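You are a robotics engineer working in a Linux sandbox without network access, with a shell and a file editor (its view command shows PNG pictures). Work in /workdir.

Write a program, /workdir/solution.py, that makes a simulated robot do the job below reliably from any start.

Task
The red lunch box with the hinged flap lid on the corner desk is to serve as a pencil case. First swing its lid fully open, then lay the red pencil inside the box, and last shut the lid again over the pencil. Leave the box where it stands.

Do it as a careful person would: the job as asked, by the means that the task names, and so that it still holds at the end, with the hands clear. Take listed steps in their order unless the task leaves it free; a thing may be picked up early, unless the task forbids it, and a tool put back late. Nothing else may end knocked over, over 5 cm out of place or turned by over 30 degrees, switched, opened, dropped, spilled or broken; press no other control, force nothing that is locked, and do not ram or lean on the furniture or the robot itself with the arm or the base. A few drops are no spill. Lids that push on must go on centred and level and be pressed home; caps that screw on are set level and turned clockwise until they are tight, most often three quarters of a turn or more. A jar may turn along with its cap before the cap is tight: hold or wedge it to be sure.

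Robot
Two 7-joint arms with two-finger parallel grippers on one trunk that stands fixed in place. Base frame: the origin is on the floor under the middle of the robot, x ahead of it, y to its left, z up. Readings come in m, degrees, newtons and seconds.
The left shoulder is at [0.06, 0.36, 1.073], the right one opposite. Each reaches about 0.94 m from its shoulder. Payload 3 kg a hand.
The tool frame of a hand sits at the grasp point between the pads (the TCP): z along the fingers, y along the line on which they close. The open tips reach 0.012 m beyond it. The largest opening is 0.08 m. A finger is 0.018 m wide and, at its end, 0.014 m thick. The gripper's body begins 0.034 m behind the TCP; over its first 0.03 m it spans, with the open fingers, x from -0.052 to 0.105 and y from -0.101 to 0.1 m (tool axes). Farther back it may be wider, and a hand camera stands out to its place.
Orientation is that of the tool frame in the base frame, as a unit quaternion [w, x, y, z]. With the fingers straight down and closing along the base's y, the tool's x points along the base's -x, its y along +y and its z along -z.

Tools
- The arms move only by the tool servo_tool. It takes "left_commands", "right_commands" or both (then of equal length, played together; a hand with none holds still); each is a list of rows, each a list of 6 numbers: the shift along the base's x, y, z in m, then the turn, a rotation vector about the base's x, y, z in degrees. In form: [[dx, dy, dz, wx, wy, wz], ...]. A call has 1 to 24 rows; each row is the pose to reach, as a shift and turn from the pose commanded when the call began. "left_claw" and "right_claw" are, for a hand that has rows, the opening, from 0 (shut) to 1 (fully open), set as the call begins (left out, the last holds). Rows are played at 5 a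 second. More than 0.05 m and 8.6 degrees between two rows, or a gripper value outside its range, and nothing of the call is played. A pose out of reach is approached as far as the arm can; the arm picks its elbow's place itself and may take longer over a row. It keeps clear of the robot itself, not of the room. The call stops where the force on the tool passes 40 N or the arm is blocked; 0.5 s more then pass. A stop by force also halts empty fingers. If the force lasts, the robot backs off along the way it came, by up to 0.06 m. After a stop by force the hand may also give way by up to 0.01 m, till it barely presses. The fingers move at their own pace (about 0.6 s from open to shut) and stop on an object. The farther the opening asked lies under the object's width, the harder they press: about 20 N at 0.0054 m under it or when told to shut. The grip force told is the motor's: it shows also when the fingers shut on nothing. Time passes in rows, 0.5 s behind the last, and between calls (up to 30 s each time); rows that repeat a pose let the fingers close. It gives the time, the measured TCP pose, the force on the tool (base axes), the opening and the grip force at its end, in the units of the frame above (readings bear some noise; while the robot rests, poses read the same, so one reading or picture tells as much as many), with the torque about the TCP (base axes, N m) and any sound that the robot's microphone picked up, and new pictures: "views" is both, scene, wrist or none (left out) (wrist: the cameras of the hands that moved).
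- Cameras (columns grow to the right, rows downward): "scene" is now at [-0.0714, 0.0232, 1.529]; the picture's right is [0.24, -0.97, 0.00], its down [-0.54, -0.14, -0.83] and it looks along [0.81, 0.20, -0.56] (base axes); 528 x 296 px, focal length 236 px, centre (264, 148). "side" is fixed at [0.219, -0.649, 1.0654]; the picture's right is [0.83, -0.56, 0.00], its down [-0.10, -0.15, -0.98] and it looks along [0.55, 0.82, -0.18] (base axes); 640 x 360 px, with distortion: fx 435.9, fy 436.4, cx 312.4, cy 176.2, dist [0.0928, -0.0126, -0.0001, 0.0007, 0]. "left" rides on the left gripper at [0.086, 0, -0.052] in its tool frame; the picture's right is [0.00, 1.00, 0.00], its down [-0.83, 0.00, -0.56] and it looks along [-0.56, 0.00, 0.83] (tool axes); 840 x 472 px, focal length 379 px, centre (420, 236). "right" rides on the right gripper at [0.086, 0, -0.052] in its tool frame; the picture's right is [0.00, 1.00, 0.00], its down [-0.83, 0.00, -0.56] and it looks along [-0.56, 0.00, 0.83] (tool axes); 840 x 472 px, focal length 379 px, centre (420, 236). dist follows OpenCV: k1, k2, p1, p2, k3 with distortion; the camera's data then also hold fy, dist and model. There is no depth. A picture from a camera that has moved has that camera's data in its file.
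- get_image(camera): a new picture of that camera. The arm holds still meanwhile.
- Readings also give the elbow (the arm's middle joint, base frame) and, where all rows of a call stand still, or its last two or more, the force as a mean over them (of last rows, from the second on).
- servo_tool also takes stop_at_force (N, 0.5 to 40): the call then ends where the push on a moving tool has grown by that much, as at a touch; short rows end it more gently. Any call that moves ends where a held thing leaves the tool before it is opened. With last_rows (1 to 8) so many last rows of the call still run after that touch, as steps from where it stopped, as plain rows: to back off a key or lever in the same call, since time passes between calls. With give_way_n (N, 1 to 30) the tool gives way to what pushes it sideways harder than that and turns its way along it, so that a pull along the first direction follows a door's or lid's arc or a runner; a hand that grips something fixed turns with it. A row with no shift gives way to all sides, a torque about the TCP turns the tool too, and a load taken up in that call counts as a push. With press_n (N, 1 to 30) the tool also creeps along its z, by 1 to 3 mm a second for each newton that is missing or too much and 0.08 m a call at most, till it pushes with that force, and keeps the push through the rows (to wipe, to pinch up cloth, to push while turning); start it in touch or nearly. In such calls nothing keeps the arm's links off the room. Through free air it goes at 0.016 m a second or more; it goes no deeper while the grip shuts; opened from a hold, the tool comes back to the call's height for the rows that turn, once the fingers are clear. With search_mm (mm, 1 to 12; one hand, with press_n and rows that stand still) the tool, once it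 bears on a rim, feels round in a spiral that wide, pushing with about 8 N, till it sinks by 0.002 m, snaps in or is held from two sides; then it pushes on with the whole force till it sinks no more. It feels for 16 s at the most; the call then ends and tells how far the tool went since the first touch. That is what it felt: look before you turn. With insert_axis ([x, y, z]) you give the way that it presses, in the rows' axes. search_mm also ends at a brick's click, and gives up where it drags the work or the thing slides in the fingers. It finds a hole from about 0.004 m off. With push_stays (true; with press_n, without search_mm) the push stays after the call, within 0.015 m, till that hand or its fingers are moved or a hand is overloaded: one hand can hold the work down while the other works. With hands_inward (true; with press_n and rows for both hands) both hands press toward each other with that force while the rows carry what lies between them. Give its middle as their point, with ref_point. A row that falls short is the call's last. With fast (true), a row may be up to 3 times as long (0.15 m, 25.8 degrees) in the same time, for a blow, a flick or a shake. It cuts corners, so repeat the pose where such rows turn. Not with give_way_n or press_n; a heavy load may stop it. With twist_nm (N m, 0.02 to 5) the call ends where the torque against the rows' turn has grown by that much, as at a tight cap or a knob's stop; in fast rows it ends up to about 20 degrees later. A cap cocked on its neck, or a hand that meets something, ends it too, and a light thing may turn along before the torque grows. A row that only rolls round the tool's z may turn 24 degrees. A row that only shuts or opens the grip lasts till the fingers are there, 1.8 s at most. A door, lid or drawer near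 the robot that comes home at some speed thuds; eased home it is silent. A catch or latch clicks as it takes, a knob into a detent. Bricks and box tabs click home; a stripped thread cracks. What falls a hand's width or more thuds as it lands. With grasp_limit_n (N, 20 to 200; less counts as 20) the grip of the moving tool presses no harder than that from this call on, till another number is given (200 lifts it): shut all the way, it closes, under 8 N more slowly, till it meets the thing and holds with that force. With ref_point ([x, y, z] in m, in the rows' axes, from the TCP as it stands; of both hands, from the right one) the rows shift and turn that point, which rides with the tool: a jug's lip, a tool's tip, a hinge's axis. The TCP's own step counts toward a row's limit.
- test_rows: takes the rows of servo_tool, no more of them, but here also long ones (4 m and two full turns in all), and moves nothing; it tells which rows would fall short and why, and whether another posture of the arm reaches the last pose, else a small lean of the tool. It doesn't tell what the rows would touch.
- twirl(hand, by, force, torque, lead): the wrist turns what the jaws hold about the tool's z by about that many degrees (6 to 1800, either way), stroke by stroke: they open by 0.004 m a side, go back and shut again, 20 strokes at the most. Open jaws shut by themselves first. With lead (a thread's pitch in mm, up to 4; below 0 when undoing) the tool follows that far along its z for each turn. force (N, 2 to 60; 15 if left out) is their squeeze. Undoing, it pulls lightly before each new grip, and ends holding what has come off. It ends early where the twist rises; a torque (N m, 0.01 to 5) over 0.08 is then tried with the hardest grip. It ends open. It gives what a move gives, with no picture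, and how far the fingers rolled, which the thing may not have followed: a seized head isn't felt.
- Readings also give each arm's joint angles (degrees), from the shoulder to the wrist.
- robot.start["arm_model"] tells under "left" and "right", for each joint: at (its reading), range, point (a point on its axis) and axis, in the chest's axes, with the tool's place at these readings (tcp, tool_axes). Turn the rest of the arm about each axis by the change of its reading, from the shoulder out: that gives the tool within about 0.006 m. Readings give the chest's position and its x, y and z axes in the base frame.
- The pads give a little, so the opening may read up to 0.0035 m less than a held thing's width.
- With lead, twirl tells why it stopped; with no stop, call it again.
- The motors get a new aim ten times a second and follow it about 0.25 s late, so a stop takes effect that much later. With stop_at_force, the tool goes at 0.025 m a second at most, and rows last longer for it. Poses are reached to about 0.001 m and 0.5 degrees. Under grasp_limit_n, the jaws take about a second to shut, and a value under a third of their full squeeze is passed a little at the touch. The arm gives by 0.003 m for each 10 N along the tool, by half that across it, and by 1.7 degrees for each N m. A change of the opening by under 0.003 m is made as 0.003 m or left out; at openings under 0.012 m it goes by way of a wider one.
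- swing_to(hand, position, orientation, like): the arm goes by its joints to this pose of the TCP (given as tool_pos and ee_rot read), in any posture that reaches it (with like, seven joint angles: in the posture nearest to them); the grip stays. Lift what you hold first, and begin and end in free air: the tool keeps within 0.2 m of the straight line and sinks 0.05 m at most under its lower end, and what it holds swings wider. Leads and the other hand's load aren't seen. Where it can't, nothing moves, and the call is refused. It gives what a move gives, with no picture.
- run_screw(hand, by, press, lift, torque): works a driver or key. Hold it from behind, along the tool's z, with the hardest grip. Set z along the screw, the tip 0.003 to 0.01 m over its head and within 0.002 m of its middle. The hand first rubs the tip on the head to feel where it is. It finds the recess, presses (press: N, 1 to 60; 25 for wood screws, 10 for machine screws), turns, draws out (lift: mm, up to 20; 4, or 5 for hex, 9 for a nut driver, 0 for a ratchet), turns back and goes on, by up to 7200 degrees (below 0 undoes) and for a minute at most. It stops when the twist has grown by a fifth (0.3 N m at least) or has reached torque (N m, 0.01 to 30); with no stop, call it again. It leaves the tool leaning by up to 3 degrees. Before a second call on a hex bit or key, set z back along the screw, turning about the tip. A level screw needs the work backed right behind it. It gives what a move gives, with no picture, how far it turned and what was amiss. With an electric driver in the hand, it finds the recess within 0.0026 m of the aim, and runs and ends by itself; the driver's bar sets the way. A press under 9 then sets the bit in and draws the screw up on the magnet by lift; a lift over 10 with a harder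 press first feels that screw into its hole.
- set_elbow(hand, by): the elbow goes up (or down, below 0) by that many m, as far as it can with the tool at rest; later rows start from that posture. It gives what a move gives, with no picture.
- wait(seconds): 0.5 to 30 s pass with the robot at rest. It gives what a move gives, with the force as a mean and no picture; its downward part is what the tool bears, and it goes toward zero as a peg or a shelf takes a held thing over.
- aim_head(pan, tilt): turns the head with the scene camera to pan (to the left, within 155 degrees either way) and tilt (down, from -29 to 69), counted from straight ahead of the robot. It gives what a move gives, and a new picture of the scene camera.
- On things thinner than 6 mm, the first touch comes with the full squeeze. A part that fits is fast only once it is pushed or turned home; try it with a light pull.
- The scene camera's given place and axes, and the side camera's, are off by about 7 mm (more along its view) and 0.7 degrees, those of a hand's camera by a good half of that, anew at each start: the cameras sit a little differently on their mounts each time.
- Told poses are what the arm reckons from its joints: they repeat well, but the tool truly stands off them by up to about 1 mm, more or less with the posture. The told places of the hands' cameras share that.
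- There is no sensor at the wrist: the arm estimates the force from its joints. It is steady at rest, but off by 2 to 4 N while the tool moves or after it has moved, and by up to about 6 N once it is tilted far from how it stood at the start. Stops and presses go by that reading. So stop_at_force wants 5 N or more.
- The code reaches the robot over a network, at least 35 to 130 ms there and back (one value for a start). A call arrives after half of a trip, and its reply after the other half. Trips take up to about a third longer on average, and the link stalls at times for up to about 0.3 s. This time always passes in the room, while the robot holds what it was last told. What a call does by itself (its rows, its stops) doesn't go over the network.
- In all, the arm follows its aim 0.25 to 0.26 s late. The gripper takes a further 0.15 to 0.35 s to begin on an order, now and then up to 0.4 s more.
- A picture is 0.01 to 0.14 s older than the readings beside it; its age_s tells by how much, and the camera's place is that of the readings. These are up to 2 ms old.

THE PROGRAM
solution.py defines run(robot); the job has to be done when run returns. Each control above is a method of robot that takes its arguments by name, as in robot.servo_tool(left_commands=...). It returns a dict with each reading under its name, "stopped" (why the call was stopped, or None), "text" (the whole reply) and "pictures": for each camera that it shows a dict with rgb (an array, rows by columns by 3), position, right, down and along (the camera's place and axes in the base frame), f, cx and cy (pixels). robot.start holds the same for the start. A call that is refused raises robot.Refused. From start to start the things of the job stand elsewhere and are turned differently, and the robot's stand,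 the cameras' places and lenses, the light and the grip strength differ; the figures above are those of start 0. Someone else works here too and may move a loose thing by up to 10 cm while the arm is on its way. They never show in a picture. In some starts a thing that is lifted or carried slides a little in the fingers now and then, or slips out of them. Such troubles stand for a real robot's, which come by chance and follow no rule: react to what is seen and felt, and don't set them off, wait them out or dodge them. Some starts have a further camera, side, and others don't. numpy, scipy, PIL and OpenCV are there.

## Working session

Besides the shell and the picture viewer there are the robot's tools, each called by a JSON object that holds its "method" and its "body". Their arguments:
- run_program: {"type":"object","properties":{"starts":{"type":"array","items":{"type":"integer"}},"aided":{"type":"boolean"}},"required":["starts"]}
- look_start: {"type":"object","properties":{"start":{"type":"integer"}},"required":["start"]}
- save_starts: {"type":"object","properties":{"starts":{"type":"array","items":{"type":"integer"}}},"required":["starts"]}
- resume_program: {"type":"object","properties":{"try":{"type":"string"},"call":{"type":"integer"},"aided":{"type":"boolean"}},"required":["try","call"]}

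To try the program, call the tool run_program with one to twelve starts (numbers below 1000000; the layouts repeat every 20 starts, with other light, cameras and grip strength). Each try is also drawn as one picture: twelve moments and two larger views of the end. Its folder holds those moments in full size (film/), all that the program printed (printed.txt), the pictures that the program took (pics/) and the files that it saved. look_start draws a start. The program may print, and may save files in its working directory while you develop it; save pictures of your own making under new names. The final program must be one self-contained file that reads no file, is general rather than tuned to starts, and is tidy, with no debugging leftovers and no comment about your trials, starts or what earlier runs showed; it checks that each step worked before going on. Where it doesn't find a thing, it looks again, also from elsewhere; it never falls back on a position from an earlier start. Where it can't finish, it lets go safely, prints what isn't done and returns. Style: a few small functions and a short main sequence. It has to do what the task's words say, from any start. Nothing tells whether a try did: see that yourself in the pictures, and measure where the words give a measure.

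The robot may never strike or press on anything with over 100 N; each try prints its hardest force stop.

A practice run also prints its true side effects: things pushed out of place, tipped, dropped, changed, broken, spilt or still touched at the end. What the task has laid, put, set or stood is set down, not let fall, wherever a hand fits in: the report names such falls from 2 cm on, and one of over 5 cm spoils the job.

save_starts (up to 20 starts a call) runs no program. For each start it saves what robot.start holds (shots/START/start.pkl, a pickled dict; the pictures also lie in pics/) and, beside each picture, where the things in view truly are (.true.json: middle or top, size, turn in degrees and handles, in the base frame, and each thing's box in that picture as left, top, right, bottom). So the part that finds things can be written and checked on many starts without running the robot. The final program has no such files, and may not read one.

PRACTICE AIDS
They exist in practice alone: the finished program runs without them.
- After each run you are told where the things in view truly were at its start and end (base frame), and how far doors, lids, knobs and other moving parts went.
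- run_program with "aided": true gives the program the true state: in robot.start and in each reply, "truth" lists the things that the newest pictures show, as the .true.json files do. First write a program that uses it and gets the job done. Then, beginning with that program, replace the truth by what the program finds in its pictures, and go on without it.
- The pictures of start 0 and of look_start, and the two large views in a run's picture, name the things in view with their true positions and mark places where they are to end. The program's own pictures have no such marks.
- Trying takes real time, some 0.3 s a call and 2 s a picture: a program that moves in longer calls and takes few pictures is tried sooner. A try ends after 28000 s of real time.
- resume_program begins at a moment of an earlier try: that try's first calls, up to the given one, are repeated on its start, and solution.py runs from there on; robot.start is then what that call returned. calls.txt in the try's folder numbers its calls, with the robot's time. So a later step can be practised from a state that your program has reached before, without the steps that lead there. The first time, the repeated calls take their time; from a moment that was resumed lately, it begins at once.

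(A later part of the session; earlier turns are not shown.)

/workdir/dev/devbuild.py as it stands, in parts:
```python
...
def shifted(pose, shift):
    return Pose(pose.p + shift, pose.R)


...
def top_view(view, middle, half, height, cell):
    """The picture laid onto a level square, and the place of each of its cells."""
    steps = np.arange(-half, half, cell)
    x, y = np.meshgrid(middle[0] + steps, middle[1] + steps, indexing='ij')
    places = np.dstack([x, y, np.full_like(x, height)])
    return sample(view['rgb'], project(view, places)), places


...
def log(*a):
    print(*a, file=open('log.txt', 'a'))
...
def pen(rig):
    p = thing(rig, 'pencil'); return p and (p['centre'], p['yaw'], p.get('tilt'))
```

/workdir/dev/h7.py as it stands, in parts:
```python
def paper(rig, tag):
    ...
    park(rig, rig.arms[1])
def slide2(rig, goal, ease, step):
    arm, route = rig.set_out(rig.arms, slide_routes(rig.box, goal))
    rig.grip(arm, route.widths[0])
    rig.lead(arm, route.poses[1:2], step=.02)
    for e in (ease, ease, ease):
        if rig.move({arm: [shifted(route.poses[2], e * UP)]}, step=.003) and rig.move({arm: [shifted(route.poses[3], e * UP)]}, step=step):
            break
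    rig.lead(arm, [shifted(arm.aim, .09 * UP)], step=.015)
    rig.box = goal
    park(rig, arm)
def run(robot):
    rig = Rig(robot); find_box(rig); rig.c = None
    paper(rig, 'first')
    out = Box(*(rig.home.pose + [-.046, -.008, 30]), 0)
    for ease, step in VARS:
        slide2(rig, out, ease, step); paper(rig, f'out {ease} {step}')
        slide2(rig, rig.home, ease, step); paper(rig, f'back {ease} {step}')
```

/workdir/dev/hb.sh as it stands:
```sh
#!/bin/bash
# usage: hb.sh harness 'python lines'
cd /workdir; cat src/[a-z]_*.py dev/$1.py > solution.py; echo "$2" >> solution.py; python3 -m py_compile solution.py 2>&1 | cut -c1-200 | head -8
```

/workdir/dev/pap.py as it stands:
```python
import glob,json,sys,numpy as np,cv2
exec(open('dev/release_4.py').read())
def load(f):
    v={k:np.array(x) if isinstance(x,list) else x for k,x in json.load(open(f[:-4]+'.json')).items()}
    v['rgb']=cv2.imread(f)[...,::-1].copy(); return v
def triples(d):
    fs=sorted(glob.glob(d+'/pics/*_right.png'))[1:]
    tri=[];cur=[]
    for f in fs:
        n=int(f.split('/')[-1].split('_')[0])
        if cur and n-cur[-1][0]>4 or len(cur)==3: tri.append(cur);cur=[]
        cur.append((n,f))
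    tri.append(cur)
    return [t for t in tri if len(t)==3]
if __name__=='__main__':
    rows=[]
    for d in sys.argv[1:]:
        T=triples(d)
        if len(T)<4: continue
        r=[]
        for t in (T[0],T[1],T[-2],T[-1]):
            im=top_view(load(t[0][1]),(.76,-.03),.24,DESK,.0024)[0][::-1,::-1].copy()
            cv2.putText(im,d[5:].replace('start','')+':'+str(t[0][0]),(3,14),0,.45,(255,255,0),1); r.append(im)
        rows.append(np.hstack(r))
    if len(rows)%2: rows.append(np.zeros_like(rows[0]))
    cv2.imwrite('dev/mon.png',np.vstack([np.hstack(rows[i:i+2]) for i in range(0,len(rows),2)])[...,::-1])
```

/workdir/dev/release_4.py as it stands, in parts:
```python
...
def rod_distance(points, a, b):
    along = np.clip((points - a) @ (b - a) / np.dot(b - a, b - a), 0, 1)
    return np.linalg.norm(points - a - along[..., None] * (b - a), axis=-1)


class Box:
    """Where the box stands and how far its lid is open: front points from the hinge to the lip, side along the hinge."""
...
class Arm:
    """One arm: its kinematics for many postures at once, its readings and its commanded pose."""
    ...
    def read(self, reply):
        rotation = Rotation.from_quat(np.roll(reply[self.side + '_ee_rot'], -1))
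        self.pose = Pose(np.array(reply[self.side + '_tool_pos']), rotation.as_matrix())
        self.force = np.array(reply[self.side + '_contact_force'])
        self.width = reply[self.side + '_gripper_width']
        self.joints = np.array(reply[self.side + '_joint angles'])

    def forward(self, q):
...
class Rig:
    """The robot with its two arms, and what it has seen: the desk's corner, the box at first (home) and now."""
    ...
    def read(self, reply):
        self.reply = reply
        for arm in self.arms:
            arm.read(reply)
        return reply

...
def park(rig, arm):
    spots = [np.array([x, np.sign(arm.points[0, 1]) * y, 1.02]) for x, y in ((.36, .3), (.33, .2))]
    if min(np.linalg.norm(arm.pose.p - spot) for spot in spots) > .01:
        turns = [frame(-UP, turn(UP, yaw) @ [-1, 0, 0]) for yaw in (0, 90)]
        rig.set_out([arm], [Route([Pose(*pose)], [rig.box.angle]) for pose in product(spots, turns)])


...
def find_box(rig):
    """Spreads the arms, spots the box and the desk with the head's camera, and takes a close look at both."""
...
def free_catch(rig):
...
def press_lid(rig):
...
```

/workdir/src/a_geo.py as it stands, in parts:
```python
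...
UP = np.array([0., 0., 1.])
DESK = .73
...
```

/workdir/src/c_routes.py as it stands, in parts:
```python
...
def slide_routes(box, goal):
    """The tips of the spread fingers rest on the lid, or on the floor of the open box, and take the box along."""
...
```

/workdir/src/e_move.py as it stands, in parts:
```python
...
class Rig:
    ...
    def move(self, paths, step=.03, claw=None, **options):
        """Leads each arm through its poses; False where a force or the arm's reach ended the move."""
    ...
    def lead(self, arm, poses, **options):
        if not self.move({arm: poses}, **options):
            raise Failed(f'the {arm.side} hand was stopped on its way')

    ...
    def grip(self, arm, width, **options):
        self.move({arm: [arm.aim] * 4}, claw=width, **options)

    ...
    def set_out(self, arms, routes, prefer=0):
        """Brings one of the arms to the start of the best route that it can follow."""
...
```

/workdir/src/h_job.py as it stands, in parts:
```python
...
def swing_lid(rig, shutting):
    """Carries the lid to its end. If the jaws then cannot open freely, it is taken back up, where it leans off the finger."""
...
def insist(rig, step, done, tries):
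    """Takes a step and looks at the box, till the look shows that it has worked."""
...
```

View /workdir/dev/mon.png

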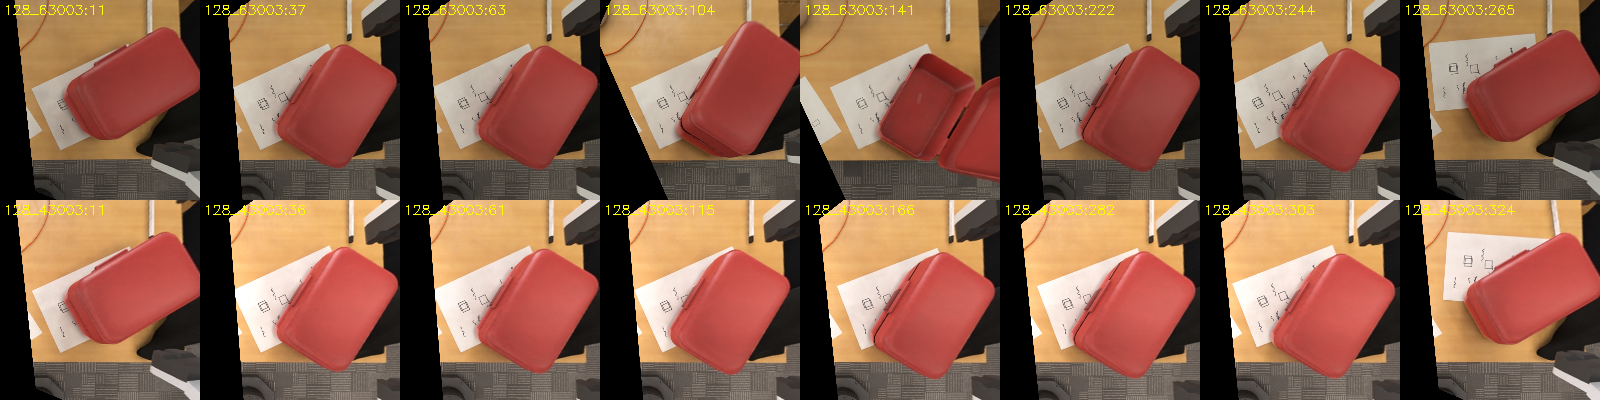

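```bash
cd /workdir; python3 - <<'E'
s=open('dev/h7.py').read()
s=s[:s.index('def run')]+'''def run(robot):
    rig = Rig(robot); find_box(rig); rig.c = None
    paper(rig, 'first')
    out = Box(*(rig.home.pose + [-.05, -.012, 30]), 0)
    slide2(rig, out, 0, .012); paper(rig, 'out')
    press_lid(rig); park(rig, rig.arms[0]); paper(rig, 'press')
    slide2(rig, rig.home, 0, .012); paper(rig, 'back')
    slide2(rig, out, 0, .012); paper(rig, 'out')
    for k in range(3):
        free_catch(rig); park(rig, rig.arms[0]); paper(rig, f'catch')
        log('RESULT angle', rig.box.angle, np.round(rig.box.pose * [1e3, 1e3, 1]))
        if rig.box.angle > 1.5: break
    press_lid(rig); park(rig, rig.arms[0]); paper(rig, 'press')
    slide2(rig, rig.home, 0, .012); paper(rig, 'back')
'''
open('dev/h9.py','w').write(s)
E
bash dev/hb.sh h9 ''
cat > dev/e70.py <<'E'
import re,glob,pickle
exec(open('dev/release_4.py').read())
s=pickle.load(open('shots/0/start.pkl','rb'))
arms=[Arm(s,'left'),Arm(s,'right')]
for f in sorted(glob.glob('runs/1*/log.txt')):
    last=None
    for l in open(f):
        if l.startswith('  plan'): last=l.split()[1]
        if 'refused' in l:
            v=[np.array(x.split(),float) for x in re.findall(r'\[([^\]]*)\]',l)]
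            a=arms[last=='right']
            q=np.linspace(v[0],v[1],30); p=a.forward(q)[2].p
            print(f[5:20],last,'dev %.2f sink %.2f'%(rod_distance(p,p[0],p[-1]).max(),min(p[0,2],p[-1,2])-p[:,2].min()),np.round(v[1]-v[0]))
E
python3 dev/e70.py | tail -40
```

```text
101_start58018/ right dev 0.61 sink 0.00 [-129. -120.   92.    8.   93.    3.  302.]
101_start58018/ right dev 0.61 sink 0.00 [-127. -120.   90.    8.   94.    3.  301.]
107_start77/log right dev 0.22 sink 0.00 [-85. 103.  82. -56. -64. -52.  80.]
107_start77/log right dev 0.35 sink 0.00 [-205.   16.  197.  -45.   32.  -89.   20.]
107_start77/log right dev 0.12 sink 0.00 [-23. 107.  11. -47.  11. -89.  41.]
107_start77/log right dev 0.07 sink 0.00 [-11. 112.   5. -44.  42. -85.  21.]
107_start77/log right dev 0.12 sink 0.00 [-13. 112.  -1. -50.  -6. -84.  66.]
107_start77/log right dev 0.08 sink 0.00 [-12. 112.   9. -45.  61. -85.   2.]
107_start77/log right dev 0.22 sink 0.00 [-67.  98.  64. -55. -59. -51.  86.]
107_start77/log right dev 0.14 sink 0.00 [-35. 105.  23. -48.  14. -93.  22.]
107_start77/log right dev 0.22 sink 0.00 [-86. 103.  82. -56. -65. -52.  80.]
107_start77/log right dev 0.12 sink 0.00 [-23. 107.  11. -47.  11. -89.  41.]
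107_start77/log right dev 0.35 sink 0.00 [-205.   16.  197.  -45.   32.  -89.   20.]
107_start77/log right dev 0.07 sink 0.00 [-11. 112.   5. -44.  42. -86.  21.]
107_start77/log right dev 0.12 sink 0.00 [-13. 112.  -1. -50.  -6. -85.  66.]
107_start77/log right dev 0.22 sink 0.00 [-68.  98.  64. -55. -59. -51.  86.]
107_start77/log right dev 0.11 sink 0.00 [-26. 105.  21. -44.  47. -89.   5.]
107_start77/log right dev 0.14 sink 0.00 [-35. 105.  23. -48.  14. -94.  22.]
118_start28014/ right dev 0.23 sink 0.00 [ 115.  134. -128.  -89.   -2.  -12.  118.]
118_start40/log right dev 0.56 sink 0.00 [-102. -109.   89.  -34.   88.   33.  158.]
118_start40/log right dev 0.07 sink 0.00 [-70.   4.  70. -75.  -7. -34. 152.]
118_start48008/ left dev 0.21 sink 0.00 [ 56. 119. -50. -99. -58. -21.  16.]
118_start50010/ right dev 0.04 sink 0.00 [-88.   7.  57. -90.   4.   8.  88.]
118_start55015/ left dev 0.26 sink 0.00 [  60.  143.  -30. -104.  -94.  -33.  -31.]
118_start58018/ right dev 0.61 sink 0.00 [-128. -120.   91.    7.   94.    4.  301.]
118_start77/log right dev 0.21 sink 0.00 [-82. 101.  82. -48. -67. -48.  91.]
119_start48008/ right dev 0.66 sink 0.00 [ 165.  118. -166.  -35.  -11.   28.  272.]
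119_start48008/ right dev 0.68 sink 0.00 [ 172.  127. -189.  -36.   11.   35.  267.]
119_start48008/ right dev 0.60 sink 0.00 [ 180.  107. -169.   -5.  -16.    4.  272.]
119_start48008/ right dev 0.60 sink 0.00 [ 192.  122. -193.   -7.   11.   15.  262.]
127_start0/log. right dev 0.03 sink 0.00 [ 91. -12. -67.  74.   1.  34. -16.]
128_start43003/ right dev 0.17 sink 0.01 [ 107.  124. -124.  -88.    4.   -4.  110.]
128_start43003/ right dev 0.17 sink 0.00 [ 107.  123. -124.  -88.    4.   -4.  110.]
128_start66006/ right dev 0.07 sink 0.00 [  37. -138.   -6.   26.   95.   60.  130.]
128_start66006/ right dev 0.08 sink 0.00 [  23. -133.   -9.   27.   91.   56.  114.]
128_start66006/ right dev 0.07 sink 0.00 [  37. -118.  -18.   29.   79.   42.   35.]
128_start66006/ right dev 0.07 sink 0.01 [  40. -115.  -21.   30.   76.   40.  128.]
```

{"method": "run_program", "body": {"starts": [63003,43003,3], "aided": true}}

```text
start 63003: the program ran to its end; ended at 301 s after 175 calls; force stops 4, the hardest at 40 N; side effects: none; picture: runs/129_start63003/film.png
truly, at the start (base frame, m): lunch box lid middle [0.768, -0.049, 0.797], turned to -0.0 degrees (shut 0.0, open 105.0); pencil middle [0.788, 0.255, 0.734], turned -168.0 degrees; circuit sketch middle [0.707, 0.214, 0.73], its own corners [[0.599, 0.232, 0.73], [0.681, 0.108, 0.73], [0.814, 0.196, 0.73], [0.733, 0.32, 0.731]], 100% lying open; fleece wrap middle [0.87, -0.411, 0.79], its own corners [[1.167, -0.491, 0.765], [0.685, -0.137, 0.658], [0.789, -0.397, 0.42], [1.068, -0.533, 0.594]], 17% lying open
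truly, at the end (base frame, m): lunch box lid middle [0.768, -0.049, 0.797], turned to -0.0 degrees (shut 0.0, open 105.0); pencil middle [0.788, 0.255, 0.734], turned -168.0 degrees
truly, parts that move: lunch box lid turns from 0 (shut) to 105 (open) degrees: -0 at the start, -0 to 3.8 on the way, -0 at the end

start 43003: the program ran to its end; ended at 373 s after 216 calls; force stops 3, the hardest at 40 N; side effects: none; picture: runs/129_start43003/film.png
truly, at the start (base frame, m): lunch box lid middle [0.768, -0.049, 0.797], turned to -0.0 degrees (shut 0.0, open 105.0); pencil middle [0.788, 0.255, 0.734], turned -168.0 degrees; circuit sketch middle [0.707, 0.214, 0.73], its own corners [[0.599, 0.232, 0.73], [0.681, 0.108, 0.73], [0.814, 0.196, 0.73], [0.733, 0.32, 0.731]], 100% lying open
truly, at the end (base frame, m): lunch box lid middle [0.772, -0.05, 0.797], turned to -0.0 degrees (shut 0.0, open 105.0); pencil middle [0.788, 0.255, 0.734], turned -168.0 degrees
truly, parts that move: lunch box lid turns from 0 (shut) to 105 (open) degrees: -0 at the start, -0 to 4.3 on the way, -0 at the end

start 3: the program crashed; ended at 150 s after 89 calls; force stops 3, the hardest at 40 N; side effects: lunch box lid is still touched; picture: runs/129_start3/film.png
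truly, at the start (base frame, m): lunch box lid middle [0.768, -0.049, 0.797], turned to -0.0 degrees (shut 0.0, open 105.0); pencil middle [0.788, 0.255, 0.734], turned -168.0 degrees
truly, at the end (base frame, m): lunch box lid middle [0.732, -0.058, 0.798], turned to -0.0 degrees (shut 0.0, open 105.0); pencil middle [0.788, 0.255, 0.734], turned -168.0 degrees; timing sketch middle [0.768, -0.022, 0.73], its own corners [[0.747, -0.174, 0.73], [0.897, -0.106, 0.73], [0.79, 0.131, 0.73], [0.639, 0.063, 0.731]], 100% lying open; lunch box middle [0.73, -0.06, 0.752], turned 150.0 degrees; circuit sketch middle [0.707, 0.214, 0.73], its own corners [[0.599, 0.232, 0.73], [0.681, 0.108, 0.73], [0.814, 0.196, 0.73], [0.733, 0.32, 0.731]], 100% lying open; pen middle [0.971, -0.15, 0.734], turned 0.0 degrees; test wire middle [0.934, 0.234, 0.731]; mug middle [0.947, 0.232, 0.773], turned 170.0 degrees; mug cover middle [0.965, 0.229, 0.834], turned 0.0 degrees; memory card box middle [0.819, 0.381, 0.741], turned 20.0 degrees; coaster middle [0.819, 0.381, 0.732], turned 0.0 degrees; fleece wrap middle [0.87, -0.411, 0.79], its own corners [[1.167, -0.491, 0.765], [0.685, -0.137, 0.658], [0.789, -0.397, 0.42], [1.068, -0.533, 0.594]], 17% lying open
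truly, parts that move: lunch box lid turns from 0 (shut) to 105 (open) degrees: -0 at the start, -0 to -0 on the way, -0 at the end; office chair seat turns from 0 (shut) to 360 (open) degrees: -0 at the start, -0 to -0 on the way, -0 at the end
Traceback (most recent call last):
  File "solution.py", line 1089, in run
    free_catch(rig); park(rig, rig.arms[0]); paper(rig, f'catch')
    ~~~~~~~~~~^^^^^
  File "solution.py", line 818, in free_catch
    holder, brace = rig.set_out([rig.other(lifter)], brace_routes(box, end))
                    ~~~~~~~~~~~^^^^^^^^^^^^^^^^^^^^^^^^^^^^^^^^^^^^^^^^^^^^^
  File "solution.py", line 667, in set_out
    raise Failed('no hand finds a way there')
<run_path>.Failed: no hand finds a way there
```

```bash
cd /workdir; for f in runs/129_*/log.txt; do echo $f; grep 'RESULT\|!!\|press' $f | cut -c1-70; done
```

```text
runs/129_start3/log.txt
RESULT first [ 0. -1.  1.] None
RESULT out [ 8.  2. -9.] [1. 1. 0. 0.]
  press 0.0 [0.5 0.5 5.1] 0.8183 ((-0.0, [0.683, -0.115, 0.775]), (141
   !! stopped in row 2 (left hand): the force on the tool passed its l
  press 0.003 [0.  0.  3.5] 0.8184 ((-0.0, [0.686, -0.116, 0.775]), (1
RESULT press [ 6. -1. -1.] [3. 3. 1. 3.]
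RESULT back [ 1. -3. -0.] [1. 1. 1. 1.]
   !! stopped in row 5 (left hand): the force on the tool passed its l
   !! stopped in row 2 (left hand): the force on the tool passed its l
RESULT out [15.  2. -1.] [4. 6. 6. 5.]
runs/129_start43003/log.txt
RESULT first [1. 0. 0.] None
RESULT out [12. -0. -0.] [2. 1. 0. 1.]
  press 0.0 [ 0.8 -0.4  4.4] 0.8176 ((-0.0, [0.693, -0.124, 0.775]), (
   !! stopped in row 4 (left hand): the force on the tool passed its l
  press 0.003 [-0.1  0.4  1.7] 0.8181 ((-0.0, [0.695, -0.127, 0.775]),
RESULT press [ 4. -3. -1.] [3. 3. 1. 2.]
RESULT back [-0.  1.  2.] [1. 0. 0. 0.]
RESULT out [ 3.  2. -1.] [1. 1. 1. 0.]
RESULT catch [-1. 17. -0.] [ 9.  2.  9. 12.]
RESULT angle -0.0 [717. -43.  59.]
RESULT catch [-0. 17. -1.] [4. 3. 6. 7.]
RESULT angle -0.0 [717. -25.  58.]
RESULT catch [-9. -2. -1.] [2. 1. 3. 3.]
RESULT angle 2.6 [708. -27.  57.]
  press 0.0 [-1.5  2.1 12.7] 0.8225 ((1.7, [0.67, -0.087, 0.775]), (14
  press 0.003 [-0.9  1.8 11.8] 0.819 ((-0.0, [0.672, -0.087, 0.775]), 
RESULT press [ 2. -0. -0.] [1. 2. 1. 1.]
   !! stopped in row 5 (left hand): the force on the tool passed its l
   !! stopped in row 2 (left hand): the force on the tool passed its l
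RESULT back [ 4. -1. -0.] [2. 1. 1. 2.]
runs/129_start63003/log.txt
RESULT first [ 0. -1.  0.] None
   !! stopped in row 5 (left hand): the force on the tool passed its l
RESULT out [ 7.  1. -1.] [2. 4. 5. 4.]
  press 0.0 [2.9 0.2 4.2] 0.819 ((-0.0, [0.69, -0.121, 0.775]), (149.0
   !! stopped in row 4 (left hand): the force on the tool passed its l
  press 0.003 [-0.1  0.9  0. ] 0.8191 ((-0.0, [0.692, -0.121, 0.775]),
RESULT press [ 6. -0. -1.] [3. 2. 0. 2.]
RESULT back [ 0. -1.  0.] [1. 1. 0. 0.]
RESULT out [ 2.  2. -0.] [2. 1. 1. 1.]
   !! stopped in row 3 (left hand): the force on the tool passed its l
RESULT catch [-2. 16.  0.] [3. 2. 4. 3.]
RESULT angle -0.0 [716. -42.  60.]
RESULT catch [-2. -2.  2.] [1. 1. 1. 2.]
RESULT angle 2.6 [714. -44.  62.]
  press 0.0 [ 1.8  2.5 12.6] 0.8219 ((1.8, [0.681, -0.108, 0.775]), (1
  press 0.003 [ 1.1  1.9 14.3] 0.8211 ((1.7, [0.681, -0.108, 0.775]), 
   !! stopped in row 3 (left hand): the force on the tool passed its l
  press 0.006 [2.3 0.5 6. ] 0.8207 ((-0.0, [0.676, -0.109, 0.775]), (1
RESULT press [-2. -2. -1.] [1. 0. 1. 1.]
RESULT back [ 0. -2.  0.] [1. 1. 1. 1.]
```

```bash
cd /workdir; python3 - <<'E'
exec(open('dev/pap.py').read().split("if __name__")[0])
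rows=[]
for d in ('runs/128_start63003','runs/128_start43003','runs/099_start43003'):
    r=[]
    T=triples(d)
    for t,k in ((T[-3],0),(T[-2],0),(T[-2],2),(T[-1],0)):
        im=top_view(load(t[k][1]),(.76,.0),.2,DESK,.001)[0][::-1,::-1].copy()
        cv2.putText(im,d[5:].replace('start','')+':'+str(t[k][0]),(3,14),0,.45,(255,255,0),1)
        for g in range(0,400,50): cv2.line(im,(g,392),(g,400),(0,0,255))
        r.append(im)
    rows.append(np.hstack(r))
cv2.imwrite('dev/mon.png',np.vstack(rows)[...,::-1])
E
grep -h 'press\|swing\|down\|release' runs/128_start?3003/log.txt | cut -c1-330
```

```text
  release [5.3 0.5 4.4] [5.4 0.6 5.5] 0.0798
  swing (0.0699, ((2.6, [0.681, -0.112, 0.775]), (149.0, ''))) 70/14/-0,-1 70/25/1,-1 70/37/1,-0 70/48/1,-0 70/60/1,-1 70/71/2,-0 70/83/3,-1 70/94/3,-1 70/105/0,-0 ((105.0, [0.68, -0.112, 0.775]), (149.0, ''))
  down 0.0063 [-1.   0.1  5.7] ([0.73, -0.026, 0.738], 148.0, 27) ((105.0, [0.681, -0.112, 0.775]), (148.0, 0))
  release [0.6 1.3 0.6] [0.6 1.5 1. ] 0.0798
  swing (0.0699, ((105.0, [0.68, -0.112, 0.775]), (148.0, 0))) 70/94/1,-1 70/83/2,-0 70/71/1,-1 70/59/-2,-1 70/48/-1,-0 70/37/-1,-0 70/25/-1,-1 70/14/-2,-1 70/3/-1,0 ((2.6, [0.679, -0.113, 0.775]), (148.0, ''))
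  press 0.0 [-1.8 -2.5 12.4] 0.8225 ((1.7, [0.678, -0.116, 0.775]), (148.0, ''))
  press 0.003 [-1.6 -1.6 11.9] 0.8189 ((-0.0, [0.678, -0.117, 0.775]), (148.0, ''), 'heard: click')
  release [-2.4 -1.1  6.7] [-0.9 -0.5  1.8] 0.0798
  swing (0.0696, ((2.6, [0.691, -0.13, 0.775]), (150.0, ''))) 70/14/-1,-0 70/25/-1,-1 70/36/-3,-0 70/48/-0,-0 70/59/-1,-1 70/69/-3,0 70/80/-5,0 70/91/-5,0 70/102/-4,-0 ((105.0, [0.689, -0.133, 0.775]), (149.0, ''))
  down 0.0072 [ 1.8 -1.   0.9] ([0.726, -0.039, 0.738], 149.0, 0) ((105.0, [0.689, -0.133, 0.775]), (149.0, ''))
  release [-1.3 -0.3  0.7] [ 0.3 -0.5  0.1] 0.0798
  swing (0.0699, ((105.0, [0.689, -0.133, 0.775]), (149.0, ''))) 70/94/-0,-1 70/83/-1,-1 70/71/-1,-0 70/60/-0,-1 70/49/0,-1 70/37/-1,0 70/26/-0,-1 70/14/-0,-1 70/3/1,-0 ((2.6, [0.689, -0.132, 0.775]), (150.0, ''))
  press 0.0 [ 1.3 -2.8 13.2] 0.8222 ((1.8, [0.688, -0.137, 0.775]), (149.0, ''))
  press 0.003 [ 0.9 -3.8 12.5] 0.8187 ((-0.0, [0.688, -0.137, 0.775]), (149.0, ''), 'heard: click')
```

View /workdir/dev/mon.png

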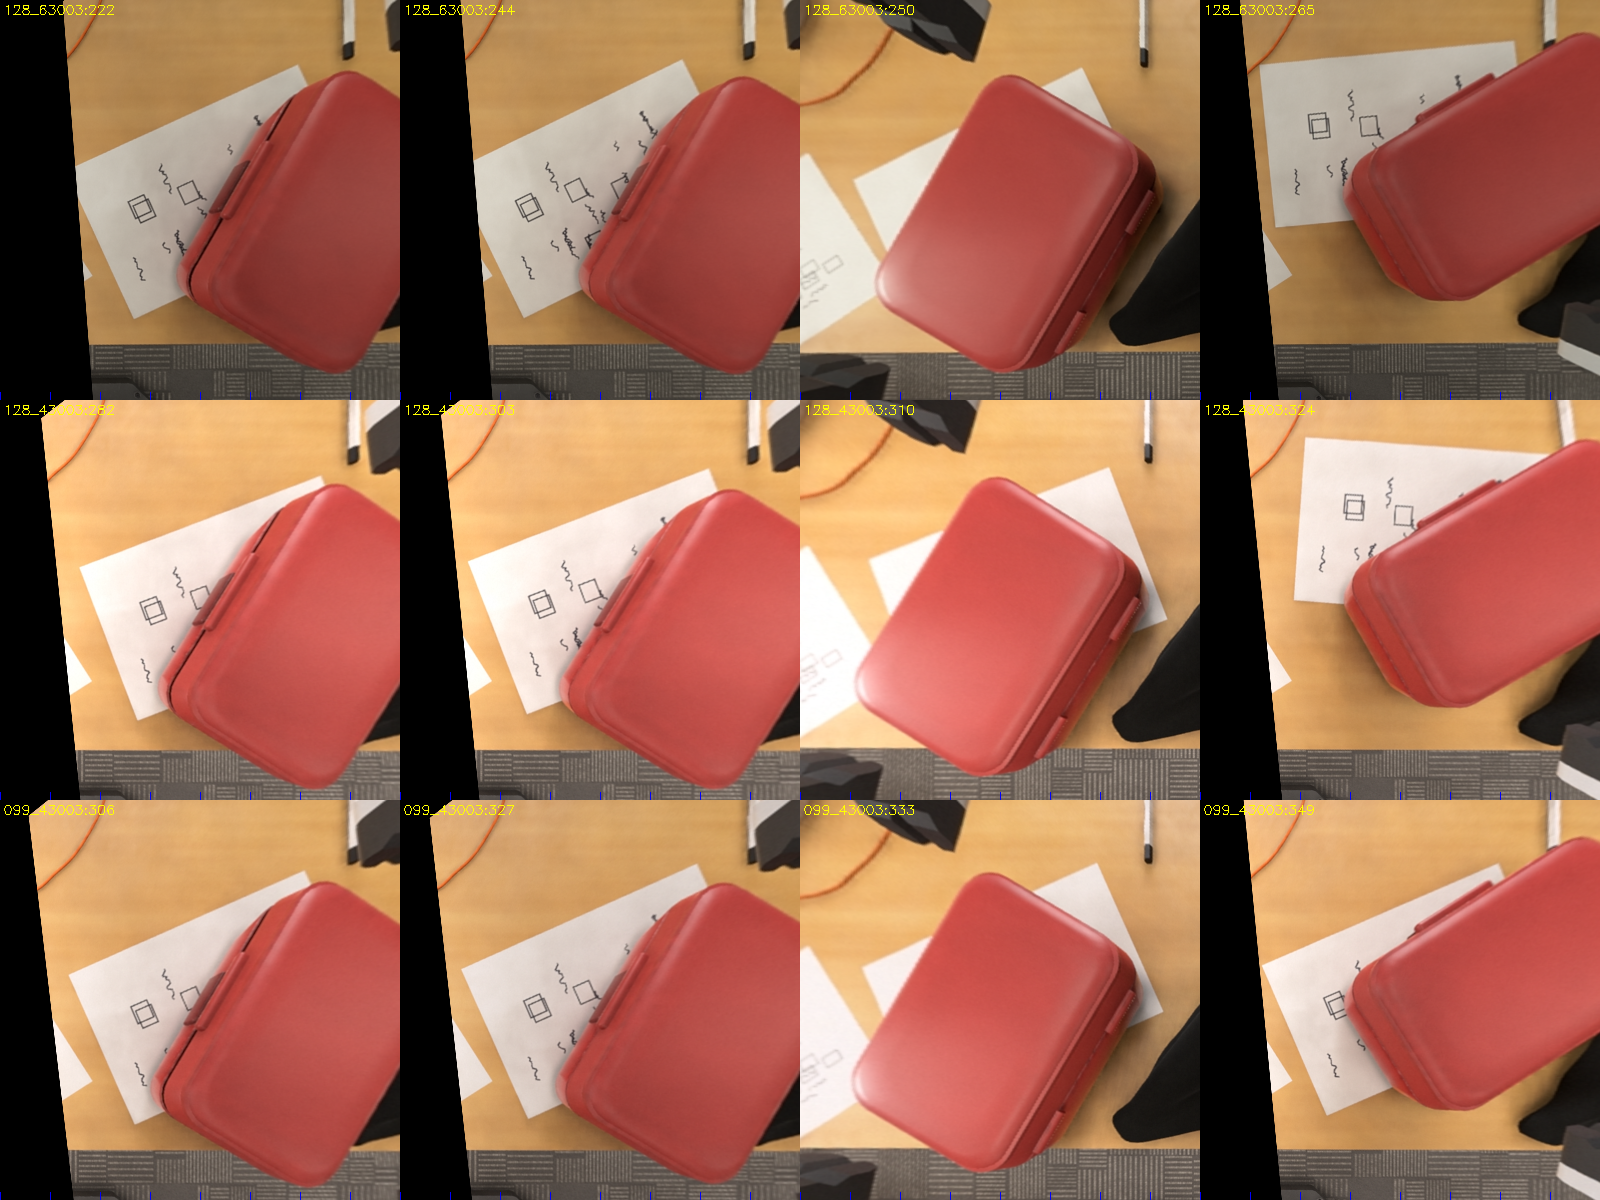

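```bash
cd /workdir; for f in runs/128_start?3003 runs/129_start?3003 runs/077_start63 runs/085_start43; do echo $f; grep -B2 '  slide\|RESULT back\|  press 0.0 ' $f/log.txt | grep -v survey| cut -c1-110 | tail -9; done; ls runs/128_start63003/film; tail -22 runs/128_start63003/calls.txt | tr '\n' ';'
```

```text
runs/128_start43003
  slide [724. -68.  59.] [1.5 0.2 3.9] 0.8179 ((-0.0, [0.692, -0.126, 0.775]), (149.0, ''))
--
  plan right 0.03 0
  plan left 0.03 0.0048
  press 0.0 [-1.8 -2.5 12.4] 0.8225 ((1.7, [0.678, -0.116, 0.775]), (148.0, ''))
--
  plan right 0.03 0
  plan left 0.03 0.006
  slide [765. -50.  30.] [0.  0.  5.6] 0.8196 ((-0.0, [0.703, -0.086, 0.775]), (120.0, 0))
runs/128_start63003
  slide [725. -67.  60.] [3.  1.1 7. ] 0.8196 ((-0.0, [0.691, -0.127, 0.775]), (148.0, ''))
--
  plan right 0.03 0
  plan left 0.03 0.0048
  press 0.0 [ 1.3 -2.8 13.2] 0.8222 ((1.8, [0.688, -0.137, 0.775]), (149.0, ''))
--
  plan right 0.03 0
  plan left 0.03 0.006
  slide [766. -49.  31.] [ 0.6 -2.7  5.2] 0.8195 ((-0.0, [0.702, -0.086, 0.775]), (120.0, 0))
runs/129_start43003
RESULT back [-0.  1.  2.] [1. 0. 0. 0.]
--
RESULT angle 2.6 [708. -27.  57.]
  plan left 0.03 0.0048
  press 0.0 [-1.5  2.1 12.7] 0.8225 ((1.7, [0.67, -0.087, 0.775]), (147.0, 0))
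--
  plan left 0.029 0
  plan right 0.03 0.0
RESULT back [ 4. -1. -0.] [2. 1. 1. 2.]
runs/129_start63003
RESULT back [ 0. -1.  0.] [1. 1. 0. 0.]
--
RESULT angle 2.6 [714. -44.  62.]
  plan left 0.03 0.0048
  press 0.0 [ 1.8  2.5 12.6] 0.8219 ((1.8, [0.681, -0.108, 0.775]), (152.0, 0))
--
  plan left 0.03 0
  plan right 0.03 0.0
RESULT back [ 0. -2.  0.] [1. 1. 1. 1.]
runs/077_start63
  slide [724. -66.  60.] [ 3.5 -1.6  2.5] 0.8188 ((-0.0, [0.691, -0.127, 0.775]), (149.0, ''))
--
  plan right 0.03 None
  plan left 0.03 (180, 12)
  press 0.0 [-0.3 -1.5  2.4] 0.8184 ((-0.0, [0.69, -0.126, 0.775]), (150.0, ''), 'heard: click')
--
  plan left 0.03 (-1, 0, 15)
   !! stopped in row 6 (left hand): the force on the tool passed its limit at 40 N (the readings are from afte
  slide [765. -48.  31.] [-0.4 -2.1  1.9] 0.8189 ((-0.0, [0.705, -0.09, 0.775]), (121.0, 0))
runs/085_start43
  slide [724. -67.  59.] [1.4 2.  6.8] 0.819 ((-0.0, [0.692, -0.126, 0.775]), (149.0, ''))
--
  plan right 0.03 0
  plan left 0.03 0.0048
  press 0.0 [ 0.9 -2.8 12. ] 0.822 ((1.8, [0.684, -0.123, 0.775]), (149.0, ''))
--
  plan right 0.03 0
  plan left 0.03 0.006
  slide [765. -49.  30.] [-0.7 -1.7  4. ] 0.8189 ((-0.0, [0.703, -0.087, 0.775]), (121.0, 0))
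00_0s.png
01_19s.png
02_54s.png
03_85s.png
04_103s.png
05_138s.png
06_176s.png
07_214s.png
08_265s.png
09_314s.png
10_396s.png
11_440s.png
219 405.5 s swing_to;220 405.6 s test_rows;221 410.1 s swing_to;222 410.2 s test_rows;223 412.1 s servo_tool;224 413.5 s servo_tool;225 415.0 s servo_tool;226 417.6 s servo_tool;227 419.3 s servo_tool;228 423.9 s swing_to;229 423.9 s test_rows;230 429.8 s swing_to;231 429.9 s test_rows;232 429.9 s get_image;233 432.9 s swing_to;234 432.9 s test_rows;235 433.0 s get_image;236 435.9 s swing_to;237 435.9 s test_rows;238 436.0 s get_image;239 440.3 s swing_to;240 440.4 s test_rows;
```

```bash
cd /workdir; python3 - <<'E'
s=open('dev/h7.py').read()
s=s[:s.index('def slide2')]+'''def slide2(rig, goal, ease, step, back=0):
    box = rig.box
    a, b = (Box(*(x.pose - np.r_[back * x.front[:2], 0]), 0) for x in (box, goal))
    arm, route = rig.set_out(rig.arms, slide_routes(a, b))
    rig.grip(arm, route.widths[0])
    rig.lead(arm, route.poses[1:2], step=.02)
    for e in (ease, ease, ease):
        if rig.move({arm: [shifted(route.poses[2], e * UP)]}, step=.003) and rig.move({arm: [shifted(route.poses[3], e * UP)]}, step=step):
            break
    log('RESULT force', arm.force)
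    rig.lead(arm, [shifted(arm.aim, .09 * UP)], step=.015)
    rig.box = goal
    park(rig, arm)
def run(robot):
    robot.start.setdefault('arm_model', MODEL); robot.start.setdefault('chest position', [0, .0002, 1.0731])
    rig = Rig(robot); rig.corner = np.array(CORNER3); rig.box = Box(.724, -.072, 59.6, 0); rig.home = Box(.766, -.049, 30.5); rig.c = None
    paper(rig, 'first'); log('RESULT', rig.box.pose, rig.box.angle, pen(rig), rig.c)
    slide2(rig, rig.home, *VAR); paper(rig, VAR)
'''
open('dev/h10.py','w').write(s)
E
bash dev/hb.sh h10 "$(cat dev/model3.txt)
VAR = 0, .012"
```

```text
(no output)
```

{"method": "resume_program", "body": {"try": "runs/128_start63003", "call": 220, "aided": true}}

```text
start 63003: the program ran to its end; ended at 439 s after 19 calls; force stops 9, the hardest at 56 N; side effects: none; picture: runs/130_start63003/film.png
truly, at the start (base frame, m): lunch box lid middle [0.768, -0.049, 0.797], turned to -0.0 degrees (shut 0.0, open 105.0); pencil middle [0.788, 0.255, 0.734], turned -168.0 degrees; circuit sketch middle [0.707, 0.214, 0.73], its own corners [[0.599, 0.232, 0.73], [0.681, 0.108, 0.73], [0.814, 0.196, 0.73], [0.733, 0.32, 0.731]], 100% lying open; fleece wrap middle [0.87, -0.411, 0.79], its own corners [[1.167, -0.491, 0.765], [0.685, -0.137, 0.658], [0.789, -0.397, 0.42], [1.068, -0.533, 0.594]], 17% lying open
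truly, at the end (base frame, m): lunch box lid middle [0.769, -0.049, 0.797], turned to -0.0 degrees (shut 0.0, open 105.0); pencil middle [0.739, -0.031, 0.808], turned 142.0 degrees
truly, parts that move: lunch box lid turns from 0 (shut) to 105 (open) degrees: -0 at the start, -0 to -0 on the way, -0 at the end; silver first monitor turns from 0 (shut) to 25 (open) degrees: 0 at the start, 0 to 0 on the way, 0 at the end; office chair seat turns from 0 (shut) to 360 (open) degrees: -0 at the start, -0 to -0 on the way, -0 at the end
```

```bash
cd /workdir; grep -A4 'RESULT\|!!' runs/130_*/log.txt | grep -v plan | cut -c1-150
```

```text
RESULT first [ 45.  18. -21.] None
RESULT [ 0.76919177 -0.05433604 38.98152825] -0.0 ([0.739, -0.04, 0.808], 151.0, 0) [[ 0.781  0.147]
 [ 0.635  0.071]
 [ 0.755 -0.16 ]
 [ 0.901 -0.084]]
RESULT force [ 0.6 -0.2  5.5]
RESULT (0, 0.012) [ 1. -2.  0.] [9. 9. 6. 4.]
```

```bash
cd /workdir; python3 - <<'E'
s=open('dev/h10.py').read()
s=s[:s.index('def run')].replace("Box(*(x.pose - np.r_[back * x.front[:2], 0]), 0)","Box(*(x.pose - np.r_[back * x.front[:2], 0]), box.angle)").replace("    rig.box = goal\n    park","    rig.box = Box(*goal.pose, box.angle)\n    park")+'''def run(robot):
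    rig = Rig(robot); find_box(rig); rig.c = None
    insist(rig, open_lid, lid_is_open, 16); insist(rig, carry_pencil, pencil_is_in, 6)
    paper(rig, 'first')
    swing_lid(rig, True); rig.box = Box(*rig.box.pose, 2.6); paper(rig, 'ajar'); out = rig.box
    slide2(rig, rig.home, 0, .012); paper(rig, 'ajar back')
    slide2(rig, out, 0, .012); paper(rig, 'ajar out')
    press_lid(rig); park(rig, rig.arms[0]); paper(rig, 'press')
    for var in ((0, .012), (.001, .012), (0, .012, .03)):
        slide2(rig, rig.home, *var); paper(rig, f'back {var}')
        slide2(rig, out, *var); paper(rig, f'out {var}')
'''
open('dev/h11.py','w').write(s)
E
bash dev/hb.sh h11 ""
```

```text
(no output)
```

{"method": "run_program", "body": {"starts": [63003,43003,21003], "aided": true}}

```text
start 63003: the program ran to its end; ended at 654 s after 375 calls; force stops 6, the hardest at 40 N; side effects: paper r2 was pushed out of place; picture: runs/131_start63003/film.png
truly, at the start (base frame, m): lunch box lid middle [0.768, -0.049, 0.797], turned to -0.0 degrees (shut 0.0, open 105.0); pencil middle [0.788, 0.255, 0.734], turned -168.0 degrees; circuit sketch middle [0.707, 0.214, 0.73], its own corners [[0.599, 0.232, 0.73], [0.681, 0.108, 0.73], [0.814, 0.196, 0.73], [0.733, 0.32, 0.731]], 100% lying open; fleece wrap middle [0.87, -0.411, 0.79], its own corners [[1.167, -0.491, 0.765], [0.685, -0.137, 0.658], [0.789, -0.397, 0.42], [1.068, -0.533, 0.594]], 17% lying open
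truly, at the end (base frame, m): lunch box lid middle [0.728, -0.045, 0.797], turned to -0.0 degrees (shut 0.0, open 105.0); pencil middle [0.739, -0.016, 0.738], turned 149.0 degrees
truly, parts that move: lunch box lid turns from 0 (shut) to 105 (open) degrees: -0 at the start, -0 to 105 on the way, -0 at the end; office chair seat turns from 0 (shut) to 360 (open) degrees: -0 at the start, -0 to -0 on the way, -0 at the end; silver first monitor turns from 0 (shut) to 25 (open) degrees: 0 at the start, 0 to 0 on the way, 0 at the end

start 43003: the program ran to its end; ended at 736 s after 413 calls; force stops 3, the hardest at 40 N; side effects: none; picture: runs/131_start43003/film.png
truly, at the start (base frame, m): lunch box lid middle [0.768, -0.049, 0.797], turned to -0.0 degrees (shut 0.0, open 105.0); pencil middle [0.788, 0.255, 0.734], turned -168.0 degrees; circuit sketch middle [0.707, 0.214, 0.73], its own corners [[0.599, 0.232, 0.73], [0.681, 0.108, 0.73], [0.814, 0.196, 0.73], [0.733, 0.32, 0.731]], 100% lying open
truly, at the end (base frame, m): lunch box lid middle [0.721, -0.039, 0.797], turned to -0.0 degrees (shut 0.0, open 105.0); pencil middle [0.732, -0.011, 0.738], turned 147.0 degrees; lunch box top [0.719, -0.042, 0.734], turned 148.0 degrees
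truly, parts that move: lunch box lid turns from 0 (shut) to 105 (open) degrees: -0 at the start, -0 to 105 on the way, -0 at the end; silver first monitor turns from 0 (shut) to 25 (open) degrees: 0 at the start, 0 to 0 on the way, 0 at the end
Once more: the left hand was stopped on its way.

start 21003: the program ran to its end; ended at 614 s after 335 calls; force stops 2, the hardest at 40 N; side effects: none; picture: runs/131_start21003/film.png
truly, at the start (base frame, m): lunch box lid middle [0.768, -0.049, 0.797], turned to -0.0 degrees (shut 0.0, open 105.0); pencil middle [0.788, 0.255, 0.734], turned -168.0 degrees; circuit sketch middle [0.707, 0.214, 0.73], its own corners [[0.599, 0.232, 0.73], [0.681, 0.108, 0.73], [0.814, 0.196, 0.73], [0.733, 0.32, 0.731]], 100% lying open
truly, at the end (base frame, m): lunch box lid middle [0.723, -0.034, 0.797], turned to -0.0 degrees (shut 0.0, open 105.0); pencil middle [0.731, -0.002, 0.738], turned 160.0 degrees; lunch box top [0.722, -0.037, 0.734], turned 159.0 degrees
truly, parts that move: lunch box lid turns from 0 (shut) to 105 (open) degrees: -0 at the start, -0 to 105 on the way, -0 at the end; silver first monitor turns from 0 (shut) to 25 (open) degrees: 0 at the start, 0 to 0 on the way, 0 at the end; office chair seat turns from 0 (shut) to 360 (open) degrees: -0 at the start, -0 to -0 on the way, -0 at the end
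```

```bash
cd /workdir; for f in runs/131_*/log.txt; do echo $f; grep 'RESULT\|!!\|press\|FAILED' $f | cut -c1-70; done
```

```text
runs/131_start21003/log.txt
   !! stopped in row 5 (left hand): the force on the tool passed its l
   !! stopped in row 1 (left hand): the force on the tool passed its l
   !! stopped in row 7 (right hand): the arm was blocked; the commande
   !! stopped in row 2 (left hand): the arm was blocked (forearm on th
   !! None ['right hand out of reach, approached as far as the arm can
RESULT first [-2. -1. -0.] None
RESULT ajar [-2.  0.  2.] [0. 1. 0. 0.]
RESULT force [-6.6  1.8  6.7]
RESULT ajar back [-4.  4.  8.] [ 81. 254. 139. 185.]
RESULT force [0.  0.3 6.3]
RESULT ajar out [  8.   3. -10.] [ 95. 248. 151. 216.]
  press 0.0 [-3.7 -3.8 10.8] 0.8214 ((2.0, [0.691, -0.097, 0.775]), (1
  press 0.003 [-3.3 -4.7  9.1] 0.8176 ((-0.0, [0.691, -0.098, 0.775]),
RESULT press [ 0. -1. -0.] [10.  8. 10. 13.]
RESULT force [-2.4 -0.9  4.6]
RESULT back (0, 0.012) [-8.  5. 13.] [2. 2. 1. 1.]
RESULT force [-2.3 -1.1  6.3]
RESULT out (0, 0.012) [ 1. -0. -0.] [42. 31.  9. 30.]
RESULT force [-4.5  0.2  4.6]
RESULT back (0.001, 0.012) [-6.  3.  9.] [2. 1. 1. 1.]
RESULT force [-2.  -0.2  2.3]
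RESULT out (0.001, 0.012) [0. 0. 0.] [3. 2. 1. 2.]
RESULT force [-5.  -0.2  3.8]
RESULT back (0, 0.012, 0.03) [ 5.  0. 21.] [16. 14.  1.  9.]
RESULT force [-1.6 -2.3  4.1]
RESULT out (0, 0.012, 0.03) [2. 0. 0.] [56. 47.  9. 35.]
runs/131_start43003/log.txt
   !! stopped in row 5 (left hand): the force on the tool passed its l
   !! stopped in row 2 (left hand): the force on the tool passed its l
   !! stopped in row 1 (left hand): the force on the tool passed its l
   !! stopped in row 3 (left hand): the held thing left the tool; the 
FAILED the left hand was stopped on its way
RESULT first [ 1. -0.  0.] None
RESULT ajar [ 0. -1. -0.] [1. 0. 0. 0.]
RESULT force [-0.5  0.7  6.6]
RESULT ajar back [0. 1. 0.] [74. 58. 16. 49.]
RESULT force [2.3 0.6 5.9]
RESULT ajar out [ 1. -1.  0.] [107.  84.  20.  69.]
  press 0.0 [-2.  -2.9 11.2] 0.8215 ((1.8, [0.68, -0.106, 0.775]), (14
  press 0.003 [-1.4 -1.2  9.9] 0.8176 ((-0.0, [0.683, -0.109, 0.775]),
RESULT press [ 1. -6. -0.] [10. 10.  9. 10.]
RESULT force [-1.1  0.7  4.8]
RESULT back (0, 0.012) [-2.  0.  0.] [5. 4. 1. 3.]
RESULT force [-1.3  0.8  5.6]
RESULT out (0, 0.012) [ 16.   3. -17.] [26. 20.  6. 17.]
RESULT force [-1.   0.7  1.5]
RESULT back (0.001, 0.012) [-5.  2.  1.] [5. 4. 0. 2.]
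RESULT force [ 0.9 -0.2  2.8]
RESULT out (0.001, 0.012) [ 1. -1. -0.] [6. 5. 1. 4.]
RESULT force [0.5 1.3 5.1]
RESULT back (0, 0.012, 0.03) [ 4.  0. 13.] [1. 2. 1. 1.]
RESULT force [1.8 0.8 3.9]
RESULT out (0, 0.012, 0.03) [ 2. -1. -1.] [4. 4. 1. 3.]
runs/131_start63003/log.txt
   !! stopped in row 5 (left hand): the force on the tool passed its l
   !! stopped in row 2 (left hand): the force on the tool passed its l
   !! stopped in row 2 (left hand): the force on the tool passed its l
   !! stopped in row 2 (left hand): the force on the tool passed its l
   !! stopped in row 3 (right hand): the force on the tool passed its 
RESULT first [ 0. -1. -0.] None
RESULT ajar [ 0. -0. -0.] [1. 1. 0. 1.]
RESULT force [-0.4 -0.3  6.6]
RESULT ajar back [ 0. -0.  0.] [113.  94.  24.  69.]
RESULT force [4.3 1.4 6.6]
RESULT ajar out [ 1.  1. -0.] [101.  84.  19.  61.]
  press 0.0 [ 0.5 -2.3  9.9] 0.8225 ((1.9, [0.689, -0.112, 0.775]), (1
  press 0.003 [ 0.4 -1.4  7.4] 0.8187 ((-0.0, [0.69, -0.113, 0.775]), 
RESULT press [ 0. -2.  0.] [10.  9. 10. 11.]
RESULT force [ 0.8 -0.7  5. ]
RESULT back (0, 0.012) [-1. -1.  1.] [104.  91.  13.  52.]
RESULT force [ 3.  -1.2  5.6]
RESULT out (0, 0.012) [ 1.  2. -1.] [1. 1. 1. 1.]
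RESULT force [ 2.2 -1.3  3.5]
RESULT back (0.001, 0.012) [-3.  1.  2.] [104. 254. 159. 223.]
RESULT force [ 5.9 -0.3  4.6]
RESULT out (0.001, 0.012) [ 4.  1. -1.] [0. 1. 1. 1.]
RESULT force [1.4 0.  4.9]
RESULT back (0, 0.012, 0.03) [ 5.  1. 14.] [5. 0. 2. 6.]
   !! stopped in row 5 (left hand): the force on the tool passed its l
RESULT force [ 3.2 -0.1  6.4]
RESULT out (0, 0.012, 0.03) [3. 0. 0.] [0. 0. 1. 1.]
```

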